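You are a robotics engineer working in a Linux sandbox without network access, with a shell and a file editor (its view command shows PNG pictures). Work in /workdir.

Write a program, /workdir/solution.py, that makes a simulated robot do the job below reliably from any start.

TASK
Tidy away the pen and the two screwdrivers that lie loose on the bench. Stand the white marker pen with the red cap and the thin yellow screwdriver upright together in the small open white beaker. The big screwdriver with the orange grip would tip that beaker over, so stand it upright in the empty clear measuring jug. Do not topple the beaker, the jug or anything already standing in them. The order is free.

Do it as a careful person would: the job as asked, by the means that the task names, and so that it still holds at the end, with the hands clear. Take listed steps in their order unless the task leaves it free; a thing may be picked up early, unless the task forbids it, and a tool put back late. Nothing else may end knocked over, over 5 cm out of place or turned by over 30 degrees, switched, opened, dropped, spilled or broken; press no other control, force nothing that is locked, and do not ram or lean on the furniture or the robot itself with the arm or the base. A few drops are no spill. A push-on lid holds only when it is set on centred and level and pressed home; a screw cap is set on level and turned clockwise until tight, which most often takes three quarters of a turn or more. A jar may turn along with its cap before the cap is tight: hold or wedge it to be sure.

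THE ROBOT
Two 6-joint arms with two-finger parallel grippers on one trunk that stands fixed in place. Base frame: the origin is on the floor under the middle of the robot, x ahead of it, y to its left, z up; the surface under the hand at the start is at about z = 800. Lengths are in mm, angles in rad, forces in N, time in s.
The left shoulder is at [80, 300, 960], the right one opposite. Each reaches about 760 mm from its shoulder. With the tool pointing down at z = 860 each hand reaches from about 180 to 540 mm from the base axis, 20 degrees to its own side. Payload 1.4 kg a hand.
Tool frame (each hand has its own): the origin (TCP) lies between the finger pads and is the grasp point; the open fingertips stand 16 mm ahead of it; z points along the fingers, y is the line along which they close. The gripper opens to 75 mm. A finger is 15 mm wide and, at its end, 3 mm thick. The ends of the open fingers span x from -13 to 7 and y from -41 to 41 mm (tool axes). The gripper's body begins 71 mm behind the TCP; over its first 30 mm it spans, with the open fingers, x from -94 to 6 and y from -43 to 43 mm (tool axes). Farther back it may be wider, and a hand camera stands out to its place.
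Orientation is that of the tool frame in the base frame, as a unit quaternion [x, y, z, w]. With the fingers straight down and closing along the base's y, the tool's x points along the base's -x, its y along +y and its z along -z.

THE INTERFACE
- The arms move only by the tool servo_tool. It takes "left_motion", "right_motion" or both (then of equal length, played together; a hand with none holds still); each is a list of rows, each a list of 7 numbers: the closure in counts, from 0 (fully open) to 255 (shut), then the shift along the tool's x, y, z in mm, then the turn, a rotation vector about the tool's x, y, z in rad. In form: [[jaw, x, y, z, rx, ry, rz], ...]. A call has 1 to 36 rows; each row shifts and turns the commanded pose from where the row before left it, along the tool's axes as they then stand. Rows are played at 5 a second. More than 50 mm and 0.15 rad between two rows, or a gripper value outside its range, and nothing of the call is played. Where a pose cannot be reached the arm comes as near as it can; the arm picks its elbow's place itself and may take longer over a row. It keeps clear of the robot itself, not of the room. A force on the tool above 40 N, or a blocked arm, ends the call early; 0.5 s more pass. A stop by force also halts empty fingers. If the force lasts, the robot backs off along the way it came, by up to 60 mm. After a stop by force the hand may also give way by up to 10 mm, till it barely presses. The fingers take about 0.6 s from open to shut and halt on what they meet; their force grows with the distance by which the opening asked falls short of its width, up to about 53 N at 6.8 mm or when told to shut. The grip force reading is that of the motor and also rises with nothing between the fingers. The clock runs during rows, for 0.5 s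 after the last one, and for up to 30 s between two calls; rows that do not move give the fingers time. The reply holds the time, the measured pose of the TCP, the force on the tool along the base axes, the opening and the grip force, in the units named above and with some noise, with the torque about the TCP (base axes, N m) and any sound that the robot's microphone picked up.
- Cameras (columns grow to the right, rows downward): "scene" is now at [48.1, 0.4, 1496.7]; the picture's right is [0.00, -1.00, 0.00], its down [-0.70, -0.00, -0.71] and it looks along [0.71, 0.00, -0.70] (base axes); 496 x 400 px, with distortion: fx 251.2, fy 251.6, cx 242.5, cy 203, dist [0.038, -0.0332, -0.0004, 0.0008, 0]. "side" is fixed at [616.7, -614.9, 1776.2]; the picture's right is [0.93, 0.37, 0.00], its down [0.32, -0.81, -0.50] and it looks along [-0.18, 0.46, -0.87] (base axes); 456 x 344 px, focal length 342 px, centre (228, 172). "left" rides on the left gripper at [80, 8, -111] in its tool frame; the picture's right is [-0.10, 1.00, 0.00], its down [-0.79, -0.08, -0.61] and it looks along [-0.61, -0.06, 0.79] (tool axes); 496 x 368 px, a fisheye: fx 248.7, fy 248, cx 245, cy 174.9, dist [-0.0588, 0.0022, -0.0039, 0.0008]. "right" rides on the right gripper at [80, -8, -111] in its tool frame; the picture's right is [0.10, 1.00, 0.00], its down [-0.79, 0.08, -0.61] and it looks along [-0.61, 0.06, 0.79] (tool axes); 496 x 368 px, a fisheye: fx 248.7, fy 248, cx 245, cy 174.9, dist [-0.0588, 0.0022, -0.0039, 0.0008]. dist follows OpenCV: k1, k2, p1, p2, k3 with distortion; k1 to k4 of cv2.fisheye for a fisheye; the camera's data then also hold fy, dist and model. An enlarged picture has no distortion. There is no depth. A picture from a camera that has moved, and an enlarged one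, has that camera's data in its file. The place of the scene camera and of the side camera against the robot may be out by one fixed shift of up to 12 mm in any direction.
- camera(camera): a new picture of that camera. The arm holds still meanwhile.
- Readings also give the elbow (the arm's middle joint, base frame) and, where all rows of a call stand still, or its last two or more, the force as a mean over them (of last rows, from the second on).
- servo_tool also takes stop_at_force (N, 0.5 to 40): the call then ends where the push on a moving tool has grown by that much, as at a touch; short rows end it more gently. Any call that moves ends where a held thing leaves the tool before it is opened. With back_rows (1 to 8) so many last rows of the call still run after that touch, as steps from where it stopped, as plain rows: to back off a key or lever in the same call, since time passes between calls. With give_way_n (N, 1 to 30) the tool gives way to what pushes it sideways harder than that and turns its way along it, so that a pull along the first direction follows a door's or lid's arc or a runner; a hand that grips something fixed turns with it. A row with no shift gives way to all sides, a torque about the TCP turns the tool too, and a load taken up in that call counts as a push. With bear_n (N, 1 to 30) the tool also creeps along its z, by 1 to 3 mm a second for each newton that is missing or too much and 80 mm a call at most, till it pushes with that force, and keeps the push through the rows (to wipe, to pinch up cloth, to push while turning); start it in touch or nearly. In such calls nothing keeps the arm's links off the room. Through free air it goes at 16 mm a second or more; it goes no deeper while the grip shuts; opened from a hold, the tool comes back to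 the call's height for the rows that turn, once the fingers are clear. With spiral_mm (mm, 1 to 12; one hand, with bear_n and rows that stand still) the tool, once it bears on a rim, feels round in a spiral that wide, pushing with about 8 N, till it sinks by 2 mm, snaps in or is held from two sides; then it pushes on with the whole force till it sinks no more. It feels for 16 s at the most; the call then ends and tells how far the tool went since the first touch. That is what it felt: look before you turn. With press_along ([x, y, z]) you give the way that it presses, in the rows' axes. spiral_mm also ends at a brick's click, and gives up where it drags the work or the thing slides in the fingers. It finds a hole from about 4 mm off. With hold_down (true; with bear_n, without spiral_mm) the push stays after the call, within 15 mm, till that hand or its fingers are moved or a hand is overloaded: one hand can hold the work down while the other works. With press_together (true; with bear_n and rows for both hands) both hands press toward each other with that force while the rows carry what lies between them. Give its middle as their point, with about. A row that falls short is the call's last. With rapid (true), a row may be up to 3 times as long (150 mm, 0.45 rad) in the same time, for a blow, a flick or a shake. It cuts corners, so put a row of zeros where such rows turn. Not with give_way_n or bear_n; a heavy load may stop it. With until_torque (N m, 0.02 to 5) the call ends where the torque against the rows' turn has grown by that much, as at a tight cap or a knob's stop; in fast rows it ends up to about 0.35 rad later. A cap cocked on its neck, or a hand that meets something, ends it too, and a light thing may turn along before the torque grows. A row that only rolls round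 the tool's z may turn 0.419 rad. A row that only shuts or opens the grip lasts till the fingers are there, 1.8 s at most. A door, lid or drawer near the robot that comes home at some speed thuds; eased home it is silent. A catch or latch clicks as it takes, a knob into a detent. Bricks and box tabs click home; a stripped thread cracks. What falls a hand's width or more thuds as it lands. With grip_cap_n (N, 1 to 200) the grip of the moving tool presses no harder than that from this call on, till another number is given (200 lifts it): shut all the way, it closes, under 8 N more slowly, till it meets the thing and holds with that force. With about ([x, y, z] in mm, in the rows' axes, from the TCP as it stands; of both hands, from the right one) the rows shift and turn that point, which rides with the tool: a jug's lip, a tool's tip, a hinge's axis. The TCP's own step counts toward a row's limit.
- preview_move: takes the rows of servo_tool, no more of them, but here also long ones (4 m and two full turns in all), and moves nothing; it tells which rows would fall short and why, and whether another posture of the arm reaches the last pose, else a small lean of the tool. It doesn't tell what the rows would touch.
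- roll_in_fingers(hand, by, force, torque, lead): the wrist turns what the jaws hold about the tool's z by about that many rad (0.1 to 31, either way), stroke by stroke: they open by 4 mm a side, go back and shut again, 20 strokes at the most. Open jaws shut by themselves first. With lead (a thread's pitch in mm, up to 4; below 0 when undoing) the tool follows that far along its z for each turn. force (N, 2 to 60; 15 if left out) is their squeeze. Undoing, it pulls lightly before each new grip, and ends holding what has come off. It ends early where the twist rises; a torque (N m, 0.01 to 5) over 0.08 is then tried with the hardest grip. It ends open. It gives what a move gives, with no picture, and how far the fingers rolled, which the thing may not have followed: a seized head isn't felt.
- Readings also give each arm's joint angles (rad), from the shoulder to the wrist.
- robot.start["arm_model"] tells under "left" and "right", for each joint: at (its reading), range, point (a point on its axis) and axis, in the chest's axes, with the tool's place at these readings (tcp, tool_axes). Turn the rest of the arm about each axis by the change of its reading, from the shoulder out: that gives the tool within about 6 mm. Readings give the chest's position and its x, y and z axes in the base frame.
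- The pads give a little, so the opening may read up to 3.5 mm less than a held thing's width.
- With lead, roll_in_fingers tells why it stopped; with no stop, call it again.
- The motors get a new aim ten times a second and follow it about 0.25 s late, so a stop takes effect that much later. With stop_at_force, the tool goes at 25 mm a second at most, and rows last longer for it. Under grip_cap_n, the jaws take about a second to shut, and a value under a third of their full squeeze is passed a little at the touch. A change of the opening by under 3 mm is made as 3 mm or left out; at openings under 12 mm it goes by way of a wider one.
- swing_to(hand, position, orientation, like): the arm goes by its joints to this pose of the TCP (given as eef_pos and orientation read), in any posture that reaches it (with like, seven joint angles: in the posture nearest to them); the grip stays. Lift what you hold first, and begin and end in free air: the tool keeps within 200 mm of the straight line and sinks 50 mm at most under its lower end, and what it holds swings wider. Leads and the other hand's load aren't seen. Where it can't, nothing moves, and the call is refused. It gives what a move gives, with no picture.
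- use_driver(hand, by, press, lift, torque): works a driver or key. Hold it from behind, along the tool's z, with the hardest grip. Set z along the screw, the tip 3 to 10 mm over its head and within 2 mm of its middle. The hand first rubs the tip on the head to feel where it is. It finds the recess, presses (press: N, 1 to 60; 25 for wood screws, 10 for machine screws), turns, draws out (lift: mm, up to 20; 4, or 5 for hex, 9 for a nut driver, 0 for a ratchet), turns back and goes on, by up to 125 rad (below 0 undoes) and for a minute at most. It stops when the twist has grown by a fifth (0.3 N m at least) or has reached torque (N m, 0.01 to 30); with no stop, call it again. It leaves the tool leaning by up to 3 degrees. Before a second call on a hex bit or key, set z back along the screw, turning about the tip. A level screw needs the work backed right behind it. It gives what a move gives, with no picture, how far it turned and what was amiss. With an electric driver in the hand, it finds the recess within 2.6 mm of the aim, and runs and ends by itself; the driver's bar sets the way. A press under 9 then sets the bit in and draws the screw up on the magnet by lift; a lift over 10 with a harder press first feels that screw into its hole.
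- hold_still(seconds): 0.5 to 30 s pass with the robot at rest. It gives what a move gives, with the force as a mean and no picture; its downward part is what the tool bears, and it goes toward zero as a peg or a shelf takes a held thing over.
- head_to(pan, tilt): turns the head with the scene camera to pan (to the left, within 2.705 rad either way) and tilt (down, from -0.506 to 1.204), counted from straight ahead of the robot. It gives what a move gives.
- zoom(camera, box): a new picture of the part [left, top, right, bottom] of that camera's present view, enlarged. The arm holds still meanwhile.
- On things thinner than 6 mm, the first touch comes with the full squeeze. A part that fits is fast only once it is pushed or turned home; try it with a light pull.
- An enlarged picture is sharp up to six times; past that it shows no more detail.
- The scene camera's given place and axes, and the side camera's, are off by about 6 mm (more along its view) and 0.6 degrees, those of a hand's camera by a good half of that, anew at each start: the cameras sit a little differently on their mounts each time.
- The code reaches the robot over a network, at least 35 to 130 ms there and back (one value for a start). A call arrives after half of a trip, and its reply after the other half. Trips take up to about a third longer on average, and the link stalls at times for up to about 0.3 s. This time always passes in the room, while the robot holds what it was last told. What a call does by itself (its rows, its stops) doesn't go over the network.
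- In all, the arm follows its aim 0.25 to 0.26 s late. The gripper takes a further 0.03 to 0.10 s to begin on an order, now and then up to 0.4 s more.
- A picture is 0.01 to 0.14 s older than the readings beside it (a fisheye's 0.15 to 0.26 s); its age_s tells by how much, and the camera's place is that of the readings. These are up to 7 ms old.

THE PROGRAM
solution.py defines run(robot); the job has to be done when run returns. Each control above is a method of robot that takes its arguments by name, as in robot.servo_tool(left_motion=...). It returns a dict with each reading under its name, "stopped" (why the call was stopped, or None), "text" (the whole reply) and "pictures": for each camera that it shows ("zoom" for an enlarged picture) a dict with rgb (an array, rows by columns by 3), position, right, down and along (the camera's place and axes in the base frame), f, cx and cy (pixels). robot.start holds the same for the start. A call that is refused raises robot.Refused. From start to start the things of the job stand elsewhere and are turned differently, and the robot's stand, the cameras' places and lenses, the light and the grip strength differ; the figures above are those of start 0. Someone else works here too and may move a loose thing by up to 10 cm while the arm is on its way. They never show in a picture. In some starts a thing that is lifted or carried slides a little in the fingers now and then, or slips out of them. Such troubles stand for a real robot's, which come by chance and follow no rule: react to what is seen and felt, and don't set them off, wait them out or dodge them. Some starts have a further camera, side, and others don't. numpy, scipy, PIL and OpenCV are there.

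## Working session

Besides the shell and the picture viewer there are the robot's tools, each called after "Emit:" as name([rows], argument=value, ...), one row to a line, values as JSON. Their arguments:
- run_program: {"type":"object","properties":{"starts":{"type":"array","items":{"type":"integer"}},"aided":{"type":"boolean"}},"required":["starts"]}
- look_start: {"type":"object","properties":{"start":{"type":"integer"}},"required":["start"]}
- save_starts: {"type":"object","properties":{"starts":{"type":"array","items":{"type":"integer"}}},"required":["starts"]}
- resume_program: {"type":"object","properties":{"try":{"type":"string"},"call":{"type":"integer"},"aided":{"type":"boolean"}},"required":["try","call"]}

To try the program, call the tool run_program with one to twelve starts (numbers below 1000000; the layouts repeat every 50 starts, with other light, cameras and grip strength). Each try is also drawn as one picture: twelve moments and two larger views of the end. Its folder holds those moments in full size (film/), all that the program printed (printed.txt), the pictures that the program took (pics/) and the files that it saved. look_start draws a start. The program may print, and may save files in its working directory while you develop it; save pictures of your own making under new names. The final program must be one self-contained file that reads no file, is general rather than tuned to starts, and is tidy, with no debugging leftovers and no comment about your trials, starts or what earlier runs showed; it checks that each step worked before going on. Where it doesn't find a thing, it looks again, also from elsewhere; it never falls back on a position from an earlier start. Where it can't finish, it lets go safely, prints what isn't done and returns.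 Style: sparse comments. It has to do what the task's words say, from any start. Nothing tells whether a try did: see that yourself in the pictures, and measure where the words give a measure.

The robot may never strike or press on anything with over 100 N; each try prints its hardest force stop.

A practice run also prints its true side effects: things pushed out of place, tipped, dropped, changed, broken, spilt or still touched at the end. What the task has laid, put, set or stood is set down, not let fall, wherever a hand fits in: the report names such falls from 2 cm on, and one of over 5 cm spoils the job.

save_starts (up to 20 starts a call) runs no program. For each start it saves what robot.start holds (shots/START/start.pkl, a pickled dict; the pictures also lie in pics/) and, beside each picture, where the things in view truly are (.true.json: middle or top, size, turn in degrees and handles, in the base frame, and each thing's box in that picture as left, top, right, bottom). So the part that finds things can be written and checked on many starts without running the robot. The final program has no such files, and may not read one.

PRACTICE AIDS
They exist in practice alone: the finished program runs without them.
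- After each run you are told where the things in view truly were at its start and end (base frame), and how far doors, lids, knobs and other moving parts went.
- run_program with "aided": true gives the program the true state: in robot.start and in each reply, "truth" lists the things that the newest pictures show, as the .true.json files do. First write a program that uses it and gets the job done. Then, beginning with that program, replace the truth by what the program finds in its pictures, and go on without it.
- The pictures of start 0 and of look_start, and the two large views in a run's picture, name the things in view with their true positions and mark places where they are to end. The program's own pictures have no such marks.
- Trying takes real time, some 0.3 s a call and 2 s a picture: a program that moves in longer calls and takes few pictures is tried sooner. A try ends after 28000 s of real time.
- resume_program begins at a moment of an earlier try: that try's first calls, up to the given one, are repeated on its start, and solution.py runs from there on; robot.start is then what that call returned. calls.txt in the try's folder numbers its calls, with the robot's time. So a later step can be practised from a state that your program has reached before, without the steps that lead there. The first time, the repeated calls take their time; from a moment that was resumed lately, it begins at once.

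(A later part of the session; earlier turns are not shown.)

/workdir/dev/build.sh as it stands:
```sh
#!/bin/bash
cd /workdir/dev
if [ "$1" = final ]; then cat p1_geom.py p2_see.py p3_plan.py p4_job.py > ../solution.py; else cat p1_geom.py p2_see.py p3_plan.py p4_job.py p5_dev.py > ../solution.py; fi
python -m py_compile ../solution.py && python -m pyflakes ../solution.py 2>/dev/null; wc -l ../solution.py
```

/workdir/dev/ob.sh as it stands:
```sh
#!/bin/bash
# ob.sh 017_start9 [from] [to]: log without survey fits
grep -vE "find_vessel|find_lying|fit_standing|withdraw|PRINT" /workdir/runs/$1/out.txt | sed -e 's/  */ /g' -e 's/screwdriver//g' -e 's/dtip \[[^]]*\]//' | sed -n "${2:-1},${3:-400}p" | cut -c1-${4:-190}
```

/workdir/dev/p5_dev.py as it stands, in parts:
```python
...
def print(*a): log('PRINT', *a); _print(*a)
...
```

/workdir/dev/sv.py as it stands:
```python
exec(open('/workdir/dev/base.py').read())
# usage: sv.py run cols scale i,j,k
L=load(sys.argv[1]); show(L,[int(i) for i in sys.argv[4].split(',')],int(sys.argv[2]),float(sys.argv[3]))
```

```bash
cd /workdir/dev; ./ob.sh 029_start74 1 200 200 | awk '/141.7/{f=1} f' | head -26; sed -n '143,150p' /workdir/runs/029_start74/calls.txt | tr '\n' ';'; python sv.py 029_start74 4 0.62 48,51,54,63
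```

```text
[ 141.7 #116] see_in_hand marker pen q 0.80 d [ 1.8 -1.7 -0. ] ang 0.2 err [ 4.7 -1.2 11.3] #48
[ 141.7 #116] pick pinch 112.6 at [0. 2.5 8.9] axis [-0.9, -0.0, -0.44] w 16.2 (0.2s)
[ 141.7 #117] check_vessel jug q 0.81 d [-0. 0.1 0. ] at [ 372.1 -185.3 800. ] err [ -4.8 -15.9] #49
[ 159.8 #124] aim_camera beaker q 0.59 turn [ 0.8 -6.8 1.6] range 12.3 #50
[ 160.8 #126] see_in_hand marker pen q 0.58 d [ 0.5 0.4 -1. ] ang 0.1 err [-1.7 21.4 5.6] #51
[ 160.8 #127] check_vessel beaker q 0.86 d [-1.4 -0.1 0. ] at [443.4 20.5 800. ] err [ -2.6 -10.5] #52
[ 160.8 #129] aim_camera beaker q 0.59 turn [ 0.8 -8. 1.9] range 8.8 #53
[ 160.8 #129] locate marker pen q 0.69 d [ 2.1 -24.1 -2.7] ang 11.8 relerr [ 4. -1.6 -1.9] tip [ -9. -0.7 112.9] ax [0.09, 0.03] views 2 #54
[ 162.9 #130] bring_over_vessel pinch 113.6 droop 6.7 cost 1.19 spot [-0.7 1.2 3. ] axis [0.09, -0.16, 0.98] way [0.01, -0.02, 1.0] z [0.18, -0.66, -0.73] shift [-14. 3.6 0. ] (0.7s)
[ 162.9 #131] check_vessel beaker q 0.89 d [ 0.6 -0.2 0. ] at [441.9 44.5 800. ] err [-4.1 13.5] #55
[ 162.9 #133] aim_camera beaker q 0.60 turn [-0.5 -8. 1.7] range 10.3 #56
[ 162.9 #133] locate marker pen q 0.77 d [ 0.2 1.9 -0.9] ang 1.1 relerr [ 3. -1.8 -2.6] tip [-1.2 4.3 97.1] ax [0.09, -0.16] views 2 #57
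[ 165.1 #136] check_vessel beaker q 0.92 d [ 0.4 -0.3 0. ] at [442.1 42.3 800. ] err [-3.9 11.3] #58
[ 165.1 #138] aim_camera beaker q 0.60 turn [-0.4 -6.9 1.1] range 7.1 #59
[ 165.1 #138] locate marker pen q 0.79 d [-1.8 -0.4 0.5] ang 0.9 relerr [ 0.9 -1.5 -2.1] tip [-1. -0.3 85.5] ax [0.07, -0.17] views 2 #60
[ 165.1 #138] steer 83 views 2 droop 7.1 (0.4s)
[ 169.4 #142] descend height 34.5 off [ 0.3 -0.6 34.5] lag [ 2.4 0.4 -4.7] (0.0s)
[ 169.4 #143] check_vessel beaker q 0.89 d [ 0.9 -0.2 0. ] at [444.9 42.6 800. ] err [-1.1 11.6] #61
[ 169.4 #145] aim_camera beaker q 0.51 turn [-0.4 -5.7 0.9] range 5.2 #62
[ 169.4 #145] locate marker pen q 0.81 d [-2.8 -2. 1.4] ang 0.0 relerr [-1.1 -2.2 -0.7] tip [-2.1 0.5 39. ] ax [0.07, -0.17] views 2 #63
[ 169.4 #145] steer 36 views 2 droop 5.7 (0.2s)
[ 171.5 #146] STOP stopped in row 2 (left hand): the held thing left the tool; the commanded pose is now the measured one
[ 171.5 #146] descend SETBACK the left arm was held up: stopped in row 2 (left hand): the held thing left the tool; the commanded pose is now the measured one
[ 171.5 #146] lower_in SETBACK the left arm was held up: stopped in row 2 (left hand): the held thing left the tool; the commanded pose is now the measured one
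[ 171.5 #146] stand SETBACK the left arm was held up: stopped in row 2 (left hand): the held thing left the tool; the commanded pose is now the measured one
[ 173.1 #147] set_opening 10 -> width 10.0 (0.0s)
143 169.5 s zoom;144 169.6 s camera;145 169.7 s zoom;146 171.5 s servo_tool;147 173.1 s servo_tool;148 175.7 s servo_tool;149 182.7 s servo_tool;150 183.9 s servo_tool;
```

View /workdir/dev/m1.png

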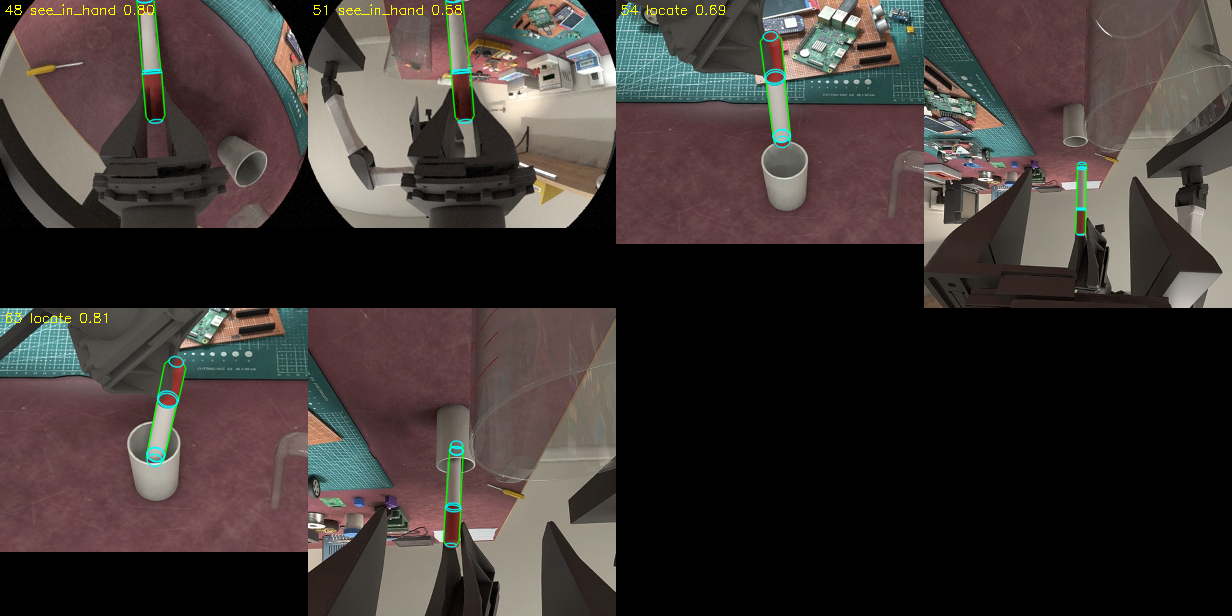

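```bash
cd /workdir; cat > solution.py <<'E'
def show(r, tag):
    print(tag, r['time'], r['left_eef_pos'], r['left_width'], [(t['name'], [round(c) for c in t['centre']], round(t.get('tilt', 0))) for t in r.get('truth') or [] if t['name'] in ('marker pen', 'concentrate beaker')])
def run(robot):
    show(robot.start, 'start'); print(robot.start['text'][:500])
    r = robot.camera(camera='scene'); show(r, 'cam')
    r = robot.zoom(camera='scene', box=[180, 100, 300, 200])
    robot.hold_still(seconds=2)
    r = robot.camera(camera='scene'); show(r, 'cam')
    r = robot.zoom(camera='scene', box=[180, 100, 300, 200])
E
```

```text
(no output)
```

Emit:
resume_program(try="029_start74", call=146, aided=true)

```text
start 74: the program crashed; ended at 172 s after 1 calls; force stops 0; side effects: concentrate beaker tipped; concentrate beaker was pushed out of place; picture: runs/030_start74/film.png
truly, at the start (base frame, mm): marker pen middle [443.0, 121.0, 809.0], turned 171.0 degrees; concentrate beaker middle [446.0, 31.0, 834.0], turned -52.0 degrees; precision driver middle [340.0, 314.0, 805.0], turned -46.0 degrees; cross screwdriver middle [354.0, -470.0, 815.0], turned 127.0 degrees; measuring jug middle [381.0, -156.0, 872.0], turned 73.0 degrees; probe lead middle [572.0, -245.0, 815.0]; meter probe middle [572.0, -388.0, 805.0], turned -90.0 degrees; servo motor middle [595.0, 335.0, 813.0], turned -55.0 degrees; meter probe middle [602.0, -388.0, 805.0], turned -90.0 degrees; multimeter dial middle [627.0, -250.0, 839.0], turned to 0.0 degrees (shut 0.0, open 120.0); vice screw middle [620.0, 401.0, 822.0], turned to 0.0 degrees (shut 0.0, open 1800.0); multimeter middle [639.0, -250.0, 820.0], turned -90.0 degrees; probe lead middle [643.0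, -349.0, 809.0]; vice jaw middle [620.0, 443.0, 826.0], slid to 0.0 (shut 0.0, open 30.0); relay middle [665.0, 335.0, 809.0], turned -80.0 degrees; board vice middle [620.0, 470.0, 820.0], turned -90.0 degrees
truly, at the end (base frame, mm): marker pen middle [481.0, -59.0, 811.0], turned -76.0 degrees; concentrate beaker middle [468.0, 2.0, 822.0], turned -158.0 degrees; precision driver middle [340.0, 314.0, 805.0], turned -46.0 degrees; cross screwdriver middle [354.0, -470.0, 815.0], turned 127.0 degrees; measuring jug middle [381.0, -156.0, 872.0], turned 73.0 degrees; probe lead middle [572.0, -245.0, 815.0]; touch sensor middle [657.0, 42.0, 808.0], turned -79.0 degrees; multimeter dial middle [627.0, -250.0, 839.0], turned to 0.0 degrees (shut 0.0, open 120.0); single-board computer middle [668.0, -14.0, 816.0], turned 63.0 degrees; microcontroller board middle [689.0, 48.0, 814.0], turned -79.0 degrees; perforated circuit board middle [691.0, -1.0, 809.0], turned -79.0 degrees; multimeter middle [639.0, -250.0, 820.0], turned -90.0 degrees; ultrasonic distance sensor middle [698.0, -81.0, 818.0], turned -79.0 degrees; meter probe middle [572.0, -388.0, 805.0], turned -90.0 degrees; flash drive middle [717.0, -39.0, 822.0], turned 63.0 degrees; cutting mat middle [724.0, 50.0, 801.0], turned -90.0 degrees
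truly, parts that move: multimeter dial turns from 0 (shut) to 120 (open) degrees: 0 at the start, 0 to 0 on the way, 0 at the end; vice screw turns from 0 (shut) to 1800 (open) degrees: 0 at the start, 0 to 0 on the way, 0 at the end; vice jaw slides from 0 (shut) to 30 (open) mm: 0 at the start, 0 to 0 on the way, 0 at the end; test motor disc turns from 0 (shut) to 360 (open) degrees: -0 at the start, -0 to -0 on the way, -0 at the end; left robot wheel turns from 0 (shut) to 360 (open) degrees: -0 at the start, -0 to -0 on the way, -0 at the end
start 171.5 [452.3, 30.4, 950.3] 0.0 [('marker pen', [481, -59, 811], 149), ('concentrate beaker', [468, 2, 822], 88)]
time: 171.5
left_eef_pos: [452.3, 30.4, 950.3]
left_orientation: [0.561, 0.742, -0.221, 0.292]
left_force: [0.3, 0.2, 0.8]
left_wrist_torque: [-0.02, 0.0, -0.02]
left_width: 0.0
left_grip_force: 37.4
left_joint angles: [0.476, 0.419, 0.0, 1.538, 0.618, 1.049, -0.663]
left_elbow: [172.9, 241.2, 1201.0]
right_eef_pos: [442.6, -198.2, 1009.7]
right_orientation: [-0.655, 0.655, 0.265, 0.266]
right_force: [0.0, -0.1, -0.4]
right_wrist_torque: [0.05, -0.04, 0.01]
right_width: 75.0
right_grip_force: 0.
Traceback (most recent call last):
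  File "solution.py", line 5, in run
    r = robot.camera(camera='scene'); show(r, 'cam')
                                      ~~~~^^^^^^^^^^
  File "solution.py", line 2, in show
    print(tag, r['time'], r['left_eef_pos'], r['left_width'], [(t['name'], [round(c) for c in t['centre']], round(t.get('tilt', 0))) for t in r.get('truth') or [] if t['name'] in ('marker pen', 'concentrate beaker')])
               ~^^^^^^^^
KeyError: 'time'
```

```bash
cd /workdir/dev; ./build.sh final; wc /workdir/solution.py; ls; ls /workdir | head -50
```

```text
1648 ../solution.py
 1648  9337 77511 /workdir/solution.py
bak1
bak2
bak3
bak4
base.py
build.sh
col.py
dr.py
ed.py
exp2.py
exp_head.py
feas.py
floor_cases.pkl
inh.py
jug.py
lib.py
ls.py
m1.png
m2.png
mont.py
ob.sh
p1_geom.py
p2_see.py
p3_plan.py
p4_aided.py
p4_job.py
p5_dev.py
plan_test.py
pv.py
rep.sh
sh.py
strip.py
sv.py
t1.py
t10.py
t11.py
t12.py
t13.py
t14.py
t15.py
t16.py
t17.py
t18.py
t19.py
t2.py
t20.py
t21.py
t22.py
t23.py
t24.py
t25.py
t26.py
t27.py
t28.py
t29.py
t3.py
t30.py
t31.py
t32.py
t33.py
t34.py
t35.py
t4.py
t5.py
t6.py
t7.py
t8.py
t9.py
tab.py
tmp
v2.py
__pycache__
dev
pics
runs
shots
solution.py
start0
```

```bash
cd /workdir/dev; cat p4_job.py
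```

```text
# ---------------------------------------------------------------- the job

HEAD_POSES = ((0.0, 1.0), (0.5, 0.9), (-0.5, 0.9), (0.0, 0.75))
LOOKOUT_HEADINGS = (-0.5, 0.3)
LOOKOUT_JOINTS = (0.3, 1.1, 1.5, np.pi / 2, 0.0)
SURE, LIKELY = 0.55, 0.35  # qualities of a fit


class Miss(Setback):
    """Worth another go with the rod still in hand."""


class Job:
    def __init__(self, robot):
        self.robot = robot
        self.arms = {hand: Arm(robot, hand) for hand in SIDE}
        self.world = World(self.arms)
        self.scene = None
        self.head = None
        self.scene_shift = np.zeros(3)  # brings what the scene camera sees in line with one arm's readings
        self.lined_up_with = None
        self.shifts_found = []
        self.last_surprise = np.zeros(3)
        self.setbacks = Counter()
        self.meant_to_stand = {}  # rods by name, counted from their vessel's foot
        self.laid_anew = Counter()

    # moving

    def go(self, arm, P, R):
        goal = inverse(arm.hand, P, R)
        if joint_margin(goal) < 0.02:
            raise Setback(f"a pose is out of the {arm.hand} arm's reach")
        held = arm.held if arm.loaded else None
        for q in self.world.route(arm.hand, arm.q, goal, max(arm.width, arm.opening), held):
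            arm.swing(q, 30 if held else 40)

    def unfold(self):
        for arm in self.arms.values():
            with suppress(Setback):
                for q in (arm.q - (0, 0.3, 0, 0, 0, 0), np.r_[arm.q[0], PARKED[1:]], PARKED):
                    arm.swing(q)
            self.park(arm)

    def park(self, arm):
        for _ in range(4):
            if arm.parked:
                return
            try:
                self.go(arm, *forward(arm.hand, PARKED)[:2])
            except Setback:
                with suppress(Setback):
                    arm.shift(50 * UP)

    # looking

    def look_from_head(self, pose):
        if pose != self.head:
            self.robot.head_to(pan=pose[0], tilt=pose[1])
            self.head, self.scene = pose, View(self.robot, "scene", self.scene_shift)
            self.world.eye = self.scene.whole.eye
        return self.scene

    def look_from_hand(self, arm):
        arm.rest()
        return View(self.robot, arm.hand)

    def views(self):
        """Ever further places to look at the bench from."""
        for pose in HEAD_POSES:
            yield self.look_from_head(pose)
        for arm in self.arms.values():
            for heading in LOOKOUT_HEADINGS:
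                with suppress(Setback):
                    self.go(arm, *forward(arm.hand, np.r_[heading, LOOKOUT_JOINTS])[:2])
                    yield self.look_from_hand(arm)
            self.park(arm)

    def line_up_scene(self, arm, by):
        by = by * (1, 1, 0)
        self.scene_shift += by
        self.world.shift(by)
        self.lined_up_with = arm

    @staticmethod
    def find_vessel(view, pictures, kind):
        found = sorted((f for p in pictures for f in search_vessel(p, kind)), key=lambda f: -f[1])
        for guess, quality in found[:3]:
            if quality > LIKELY:
                picture = view.close_up(guess.corners(), 0.4 * kind.rim_radius)
                vessel, quality = fit_vessel(picture, guess)
                if quality > SURE:
                    return replace(vessel, handle=find_handle(picture, vessel)) if kind.name == "jug" else vessel
        return None

    @staticmethod
    def find_lying(view, pictures, shape):
        found = sorted((f for p in pictures for f in search_rod(p, shape)), key=lambda f: -f[1])
        for guess, quality in found[:3]:
            if quality > LIKELY:
                rod, quality = fit_either_way(view.close_up(guess.balls()[0], 20), guess, 6)
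                if quality > SURE:
                    return rod
        return None

    def find_standing(self, view, shape):
        vessel = self.world.vessels.get(shape.goes_in)
        if vessel is None or shape.name not in self.meant_to_stand:
            return None
        picture = view.close_up(np.vstack([vessel.corners(), vessel.corners()[:8] + shape.length * UP]))
        rod, quality = fit_standing([picture], self.meant_to_stand[shape.name].moved(vessel.foot), vessel)
        return rod if quality > LIKELY and vessel.holds(rod) else None

    def survey(self):
        """Finds everything afresh, looking from elsewhere for what it misses."""
        world = self.world
        if self.lined_up_with:
            self.line_up_scene(None, np.mean(self.shifts_found or [np.zeros(3)], axis=0) - self.scene_shift)
        missing = {thing.name: thing for thing in (BEAKER, JUG, *SHAPES)}
        first_pictures = None
        for view in self.views():
            pictures = view.tiles()
            first_pictures = first_pictures or pictures
            for name, kind in list(missing.items()):
                if isinstance(kind, Vessel):
                    known, thing = world.vessels, self.find_vessel(view, pictures, kind)
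                else:
                    known, thing = world.rods, self.find_standing(view, kind) or self.find_lying(view, pictures, kind)
                if thing:
                    known[name] = thing
                    del missing[name]
            if not missing:
                break
        for arm in self.arms.values():
            self.park(arm)
        self.look_from_head(HEAD_POSES[0])
        world.keep_off = []
        for name in missing:
            world.rods.pop(name, None)
            world.vessels.pop(name, None)
        world.bench = BenchMap(first_pictures, [*world.rods.values(), *world.vessels.values()])

    def see_in_hand(self, arm):
        """Finds with the hand's camera how the rod has slid or skewed in the fingers."""
        held, picture = arm.held, self.look_from_hand(arm).whole
        if not arm.loaded:
            raise Setback(f"the {held.shape.name} is not in the fingers")
        guess, across = held.moved(arm.P, arm.R), arm.R[:, 1]
        rod, quality = fit_rod([picture], guess, held.pinch, [9 * guess.axis, 2 * across],
                               rad(4) * np.cross(guess.axis, across),
                               [(0, held.pinch - 4), (held.pinch + 4, held.shape.length)])
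        if quality > LIKELY:
            arm.held = rod.relative_to(arm.P, arm.R)

    def check_vessel(self, name, picture):
        """Brings a vessel's place up to date and raises Miss if it has moved. Tells whether it is in sight."""
        world, old = self.world, self.world.vessels[name]
        vessel, quality = fit_vessel(picture, old, 6)
        if quality < LIKELY:
            wide = self.scene.close_up(old.corners() + 100 * unit((old.corners() - old.foot) * (1, 1, 0)))
            vessel = self.find_vessel(self.scene, [wide], old)
            if vessel is None:
                return False
        by = vessel.foot - old.foot
        world.rods.update({rod.shape.name: rod.moved(by) for rod in world.standing_in(old)})
        world.vessels[name] = vessel
        if np.linalg.norm(by) > 0.6 * vessel.rim_radius:
            raise Miss(f"the {name} has moved")
        return True

    def check_vessels(self, arm):
        """Raises Miss if a vessel that this arm doesn't hide has moved."""
        for name, vessel in list(self.world.vessels.items()):
            if hidden_share(self.world.eye, vessel.corners(), *arm.balls()) < 0.2:
                self.check_vessel(name, self.scene.close_up(vessel.corners(), 20))

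    def post_lookout(self, arm):
        """Brings the free hand to where its camera sees the held rod and its vessel."""
        helper, vessel = self.arms[OTHER[arm.hand]], self.world.vessels[arm.held.shape.goes_in]
        helper.opening = FULL_OPENING
        for pose in self.world.lookouts(helper.hand, vessel, arm.held.moved(arm.P, arm.R))[:12:3]:
            with suppress(Setback):
                self.go(helper, *pose)
                if aim_camera(self.look_from_hand(helper).close_up(vessel.corners(), 35), vessel)[1] > LIKELY:
                    return

    def pictures_of(self, name, rod, helper):
        """Pictures of a vessel and a rod from the head and from the free hand, as far as they show the vessel."""
        points = np.vstack([rod.balls()[0], self.world.vessels[name].corners()])
        ahead = self.scene.close_up(points)
        if not self.check_vessel(name, ahead):
            return []
        aside, quality = aim_camera(View(self.robot, helper.hand).close_up(points, 25), self.world.vessels[name])
        return [ahead, aside] if quality > LIKELY else [ahead]

    def locate(self, arm, held, doubt):
        """Measures the held rod against its vessel, so that the errors of arms and cameras cancel.

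        Returns the rod in the tool frame as it reads, or None, and the number of views that showed it.
        """
        world, name, s = self.world, held.shape.goes_in, held.pinch
        guess = held.moved(arm.P - arm.droop * UP, arm.R)
        pictures = self.pictures_of(name, guess, self.arms[OTHER[arm.hand]])
        if not pictures:
            return None, 0
        rod, quality = fit_held(pictures, guess, s, world.vessels[name], doubt)
        if quality < LIKELY:
            return None, 0
        for other in world.standing_in(world.vessels[name]) if doubt > 8 else ():
            refit, quality = fit_standing(pictures, other, world.vessels[name])
            world.rods[other.shape.name] = refit if quality > SURE else other
        error = guess.at(s) - rod.at(s)
        self.line_up_scene(arm, error)
        arm.droop += error[2]
        return rod.moved(error).relative_to(arm.P - (arm.droop - error[2]) * UP, arm.R), len(pictures)

    # taking hold

    def choose_grasp(self, rod):
        grasp = self.world.direct_grasp(rod)
        if grasp is None or (grasp.total > 3 and self.laid_anew[rod.shape.name] < 2):
            other = self.world.turning_grasp(rod)
            if other and (grasp is None or other.total + 1 < grasp.total):
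                grasp = other
        if grasp is None:
            raise Setback(f"no way to take hold of the {rod.shape.name}")
        return grasp

    def safe_lift(self, grasp):
        """How high to come in over a rod: higher near other things while this arm's error is still unknown."""
        lift = APPROACH
        while self.lined_up_with is not self.arms[grasp.hand] and lift < 150:
            q, higher = (inverse(grasp.hand, grasp.P + h * UP, grasp.R) for h in (lift, lift + 25))
            balls = arm_balls(grasp.hand, q, grasp_opening(grasp.rod.shape))
            if self.world.gap(grasp.hand, *balls, (grasp.rod.shape.name,)) > 25 or joint_margin(higher) < 0.05:
                break
            lift += 25
        return lift

    def see_below(self, arm, rod, s):
        """Finds a lying rod with the hand's camera. A big offset counts as the cameras' error only if it recurs."""
        picture = self.look_from_hand(arm).whole
        near, quality = best_fit(fit_lying(picture, rod, doubt) for doubt in (13, 25))
        anywhere, its_quality = best_fit(search_rod(picture, rod.shape))
        seen, quality = (anywhere, its_quality) if its_quality > quality + 0.15 else (near, quality)
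        if quality > LIKELY and seen.axis @ rod.axis > np.cos(rad(15)):
            offset = (seen.at(s) - rod.at(s)) * (1, 1, 0)
            if np.linalg.norm(offset) < 30 or np.linalg.norm(offset - self.last_surprise) < 20:
                return seen, quality
            self.last_surprise = offset
        raise Setback(f"the {rod.shape.name} is not where it was")

    def come_over(self, rod):
        """Brings an open hand over the rod, correcting the grasp by that hand's own camera."""
        world, name, opening = self.world, rod.shape.name, grasp_opening(rod.shape)
        grasp = self.choose_grasp(rod)
        for _ in range(7):
            arm, lift, s = self.arms[grasp.hand], self.safe_lift(grasp), grasp.held.pinch
            self.park(self.arms[OTHER[grasp.hand]])
            arm.opening = opening
            self.go(arm, grasp.P + lift * UP, grasp.R)
            arm.settle(grasp.P + lift * UP, 2.5)
            seen, quality = self.see_below(arm, grasp.rod, s)
            error, askew = seen.at(s) - grasp.rod.at(s), np.arccos(min(seen.axis @ grasp.rod.axis, 1))
            self.line_up_scene(arm, error)
            world.rods[name] = seen.reversed() if seen.shape.turned else seen
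            grasp = grasp.following(seen)
            if world.stance_cost(arm.hand, grasp.P, grasp.R, opening, (name,), 0.03) > grasp.cost + 2:
                grasp = self.choose_grasp(world.rods[name])
            elif quality > SURE and lift == APPROACH and np.linalg.norm(error) < 6 and askew < rad(4):
                self.shifts_found.append(self.scene_shift.copy())
                arm.straight(arm.aim[0] + error, grasp.R)
                self.check_vessels(arm)
                return grasp
        raise Setback(f"the hand doesn't come to rest over the {name}")

    def reach_down(self, arm, grasp):
        """Sets the open fingers on the bench on either side of the rod. Returns the rod in the tool frame."""
        shape, s = grasp.rod.shape, grasp.held.pinch
        for _ in range(3):
            if arm.descend(grasp.P) > 16 + 4 * self.setbacks[shape.name]:
                self.world.failed.append((shape.name, arm.hand, grasp.R))
                raise Setback(f"the fingers met something beside the {shape.name}")
            picture, expected = self.look_from_hand(arm).whole, grasp.rod.moved((arm.P - grasp.P) * UP)
            rod, quality = fit_lying(picture, expected, 7)
            ray = expected.at(s) - picture.eye  # the bench under the fingers tells the range better than the picture
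            lying = rod.moved(ray * (expected.at(s) - rod.at(s))[2] / ray[2]).relative_to(arm.P, arm.R)
            if quality < LIKELY or abs(lying.at(s)[1]) > 10:
                break
            if abs(lying.pinch - s) < 8:
                return lying
            error = (s - lying.pinch) * rod.axis
            self.line_up_scene(arm, error)
            grasp = grasp.following(grasp.rod.moved(error))
            arm.rise(20)
            arm.settle(arm.P + error, 2)
        self.world.failed.append((shape.name, arm.hand, grasp.R))
        raise Setback(f"the {shape.name} is not between the fingers")

    def pick(self, arm, grasp):
        shape, lying = grasp.rod.shape, self.reach_down(arm, grasp)
        arm.set_opening(0)
        if not 1.2 * shape.radius < arm.width < 2 * shape.radius + 7:
            arm.let_go(grasp_opening(shape))
            self.world.failed.append((shape.name, arm.hand, grasp.R))
            raise Setback(f"the fingers missed the {shape.name}")
        axis = unit(lying.axis * (1, 0, 1))
        arm.held = Rod(shape, lying.at(lying.pinch) * (1, 0, 1) - lying.pinch * axis, axis)
        arm.straight(arm.P + 45 * UP, step=15)
        self.see_in_hand(arm)

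    # setting down

    def lay(self, arm, P, R):
        self.go(arm, P + 45 * UP, R)
        self.see_in_hand(arm)
        axis = R @ arm.held.axis
        arm.straight(arm.aim[0], turn_between(axis, unit(axis * (1, 1, 0))) @ R)
        arm.descend(P)
        self.world.rods[arm.held.shape.name] = arm.held.moved(arm.P, arm.R)
        arm.shift(4 * UP)
        arm.let_go(grasp_opening(arm.held.shape))

    def foot_as_read(self, arm):
        return self.world.vessels[arm.held.shape.goes_in].foot + arm.droop * UP

    def tip_aside(self, arm, held, push, height):
        """Pushes the rod that stands in the way over to the rim, with the held rod's tip at this height."""
        vessel = self.world.vessels[held.shape.goes_in]
        touch = self.world.standing_in(vessel)[0].at(height)
        end = touch + (6 - (touch - vessel.foot) @ push) * push + arm.droop * UP
        for back in (35, 0, 45):
            P = end - back * push - arm.R @ held.tip
            arm.shift(P - arm.P, 10)
            arm.settle(P, 2)

    def bring_over_vessel(self, arm):
        """Plans how to stand the held rod up, and brings its tip over the vessel by way of a look from close by."""
        shape = arm.held.shape
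        hover = self.world.vessels[shape.goes_in].depth + HOVER + 10
        seen, arm.droop = None, 4.0
        with suppress(Miss):
            self.check_vessels(arm)
        for _ in range(6):
            placing = self.world.placing(arm.hand, seen or arm.held, arm.R if seen else None)
            if placing is None:
                raise Setback(f"no way to stand the {shape.name} up from this grasp")
            P, R = placing.pose(self.foot_as_read(arm), hover)
            if not seen or angle_between(arm.R, R) > rad(20):
                self.go(arm, self.world.stand_off(arm.hand, P, R, arm.held), R)
            elif placing.push is not None:
                self.tip_aside(arm, seen, placing.push, hover)
            else:
                self.go(arm, P, R)
                return placing
            if not seen:
                self.post_lookout(arm)
            self.see_in_hand(arm)
            seen, _ = self.locate(arm, arm.held, 15)
            if not seen:
                self.world.failed.append((shape.name, arm.hand, R))
        raise Miss(f"the {shape.name} is not seen well at the {shape.goes_in}")

    def steer(self, arm, placing, height):
        """Brings the rod onto its way into the vessel at this height. Returns the number of views that confirm it."""
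        vessel = self.world.vessels[arm.held.shape.goes_in]
        inside = height < vessel.depth
        for _ in range(3 if inside else 6):
            seen, views = self.locate(arm, placing.held, 4 if inside else 8)
            if seen is None:
                break
            placing.held = seen
            P, R = placing.pose(self.foot_as_read(arm), height)
            lower_part = seen.at(np.array([0, max(vessel.depth - height, 30)]))
            off = P + lower_part @ R.T - arm.P - lower_part @ arm.R.T
            askew = angle_between(R, arm.R) > rad(4)
            if np.linalg.norm(off * (1, 1, 0.5), axis=1).max() < 1 + inside + 0.055 * vessel.rim_radius and not askew:
                return views
            if joint_margin(inverse(arm.hand, P, R)) < 0.03:
                break
            if askew or not inside:
                arm.straight(arm.aim[0] + P - arm.P, R @ arm.R.T @ arm.aim[1], 12)
            arm.settle(P + (R - arm.R) @ lower_part.mean(0), 1.5, 3 if inside else 6)
        return 0

    def lower_in(self, arm, placing):
        """Lowers the rod in stages, each checked by sight, till its tip stands on the vessel's floor."""
        shape, vessel = arm.held.shape, self.world.vessels[arm.held.shape.goes_in]

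        def down_to(height):
            return arm.descend(placing.pose(self.foot_as_read(arm), 0)[0], placing.way, height)

        if not (views := self.steer(arm, placing, vessel.depth + HOVER)):
            raise Miss(f"the {shape.name} doesn't come to rest over the {vessel.name}")
        above, height_known = arm.P, views > 1 and not vessel.clear
        try:
            for height in (0.55 * vessel.depth, 7):
                if down_to(height) > height + (4 if height_known else 14):
                    raise Miss(f"the {shape.name} met something on its way into the {vessel.name}")
                self.steer(arm, placing, height)
            if down_to(0 if height_known else -16) > (6 if height_known else 14):
                raise Miss(f"the {shape.name} doesn't reach the floor of the {vessel.name}")
        except Setback:
            if arm.loaded:
                arm.straight(above + 15 * placing.way, step=12)
            raise

    def stand(self, arm):
        world, shape = self.world, arm.held.shape
        for goes_left in (2, 1, 0):
            try:
                placing = self.bring_over_vessel(arm)
                self.meant_to_stand[shape.name] = placing.rod
                self.lower_in(arm, placing)
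                break
            except Miss:
                world.failed.append((shape.name, arm.hand, arm.R))
                if not goes_left:
                    raise
        vessel = world.vessels[shape.goes_in]
        world.rods[shape.name] = placing.rod.moved(vessel.foot)
        world.keep_off = [replace(vessel, height=shape.length + 3, rim_radius=vessel.rim_radius + 26, handle=None)]
        arm.let_go(release_opening(shape))

    def put_back(self, arm, grasp):
        for _ in range(4):
            if arm.loaded:
                with suppress(Setback):
                    return self.lay(arm, grasp.P, grasp.R)
                with suppress(Setback):
                    arm.shift(30 * UP)

    def withdraw(self, arm):
        with suppress(Setback):
            if arm.opening == 0:
                arm.let_go(arm.width + 10)
            arm.rise(85)
        self.park(arm)

    def handle(self, rod):
        """Stands a lying rod up or, if it lies badly for that, lays it down in a better way."""
        try:
            grasp = self.come_over(rod)
            arm = self.arms[grasp.hand]
            try:
                self.pick(arm, grasp)
                if grasp.lay_at:
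                    self.laid_anew[rod.shape.name] += 1
                    self.lay(arm, *grasp.lay_at)
                else:
                    self.stand(arm)
            finally:
                self.put_back(arm, grasp)
        finally:
            for arm in self.arms.values():
                if not arm.parked:
                    self.withdraw(arm)

    def left_to_do(self):
        standing = [rod.shape.name for vessel in self.world.vessels.values()
                    for rod in self.world.standing_in(vessel) if rod.shape.goes_in == vessel.name]
        return [shape for shape in SHAPES if shape.name not in standing]

    def next_rod(self):
        """The thin screwdriver waits for the pen, which needs more room and weighs the beaker down."""
        world, left = self.world, self.left_to_do()
        ready = [shape for shape in left if shape.name in world.rods and shape.goes_in in world.vessels
                 and self.setbacks[shape.name] < 6 and not (shape is THIN and PEN in left)]
        return world.rods[min(ready, key=lambda shape: self.setbacks[shape.name] // 2).name] if ready else None


def run(robot):
    job = Job(robot)
    job.unfold()
    job.survey()
    for _ in range(20):
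        rod = job.next_rod()
        if rod is None:
            break
        try:
            job.handle(rod)
        except Setback as setback:
            job.setbacks[rod.shape.name] += 1
            print(f"Setback: {setback}.")
        job.survey()
    undone = job.left_to_do()
    for shape in undone:
        print(f"Not done: the {shape.name} is not seen standing in the {shape.goes_in}.")
    if not undone:
        print("Done: the pen and the thin screwdriver stand in the beaker, the big screwdriver in the jug.")
```

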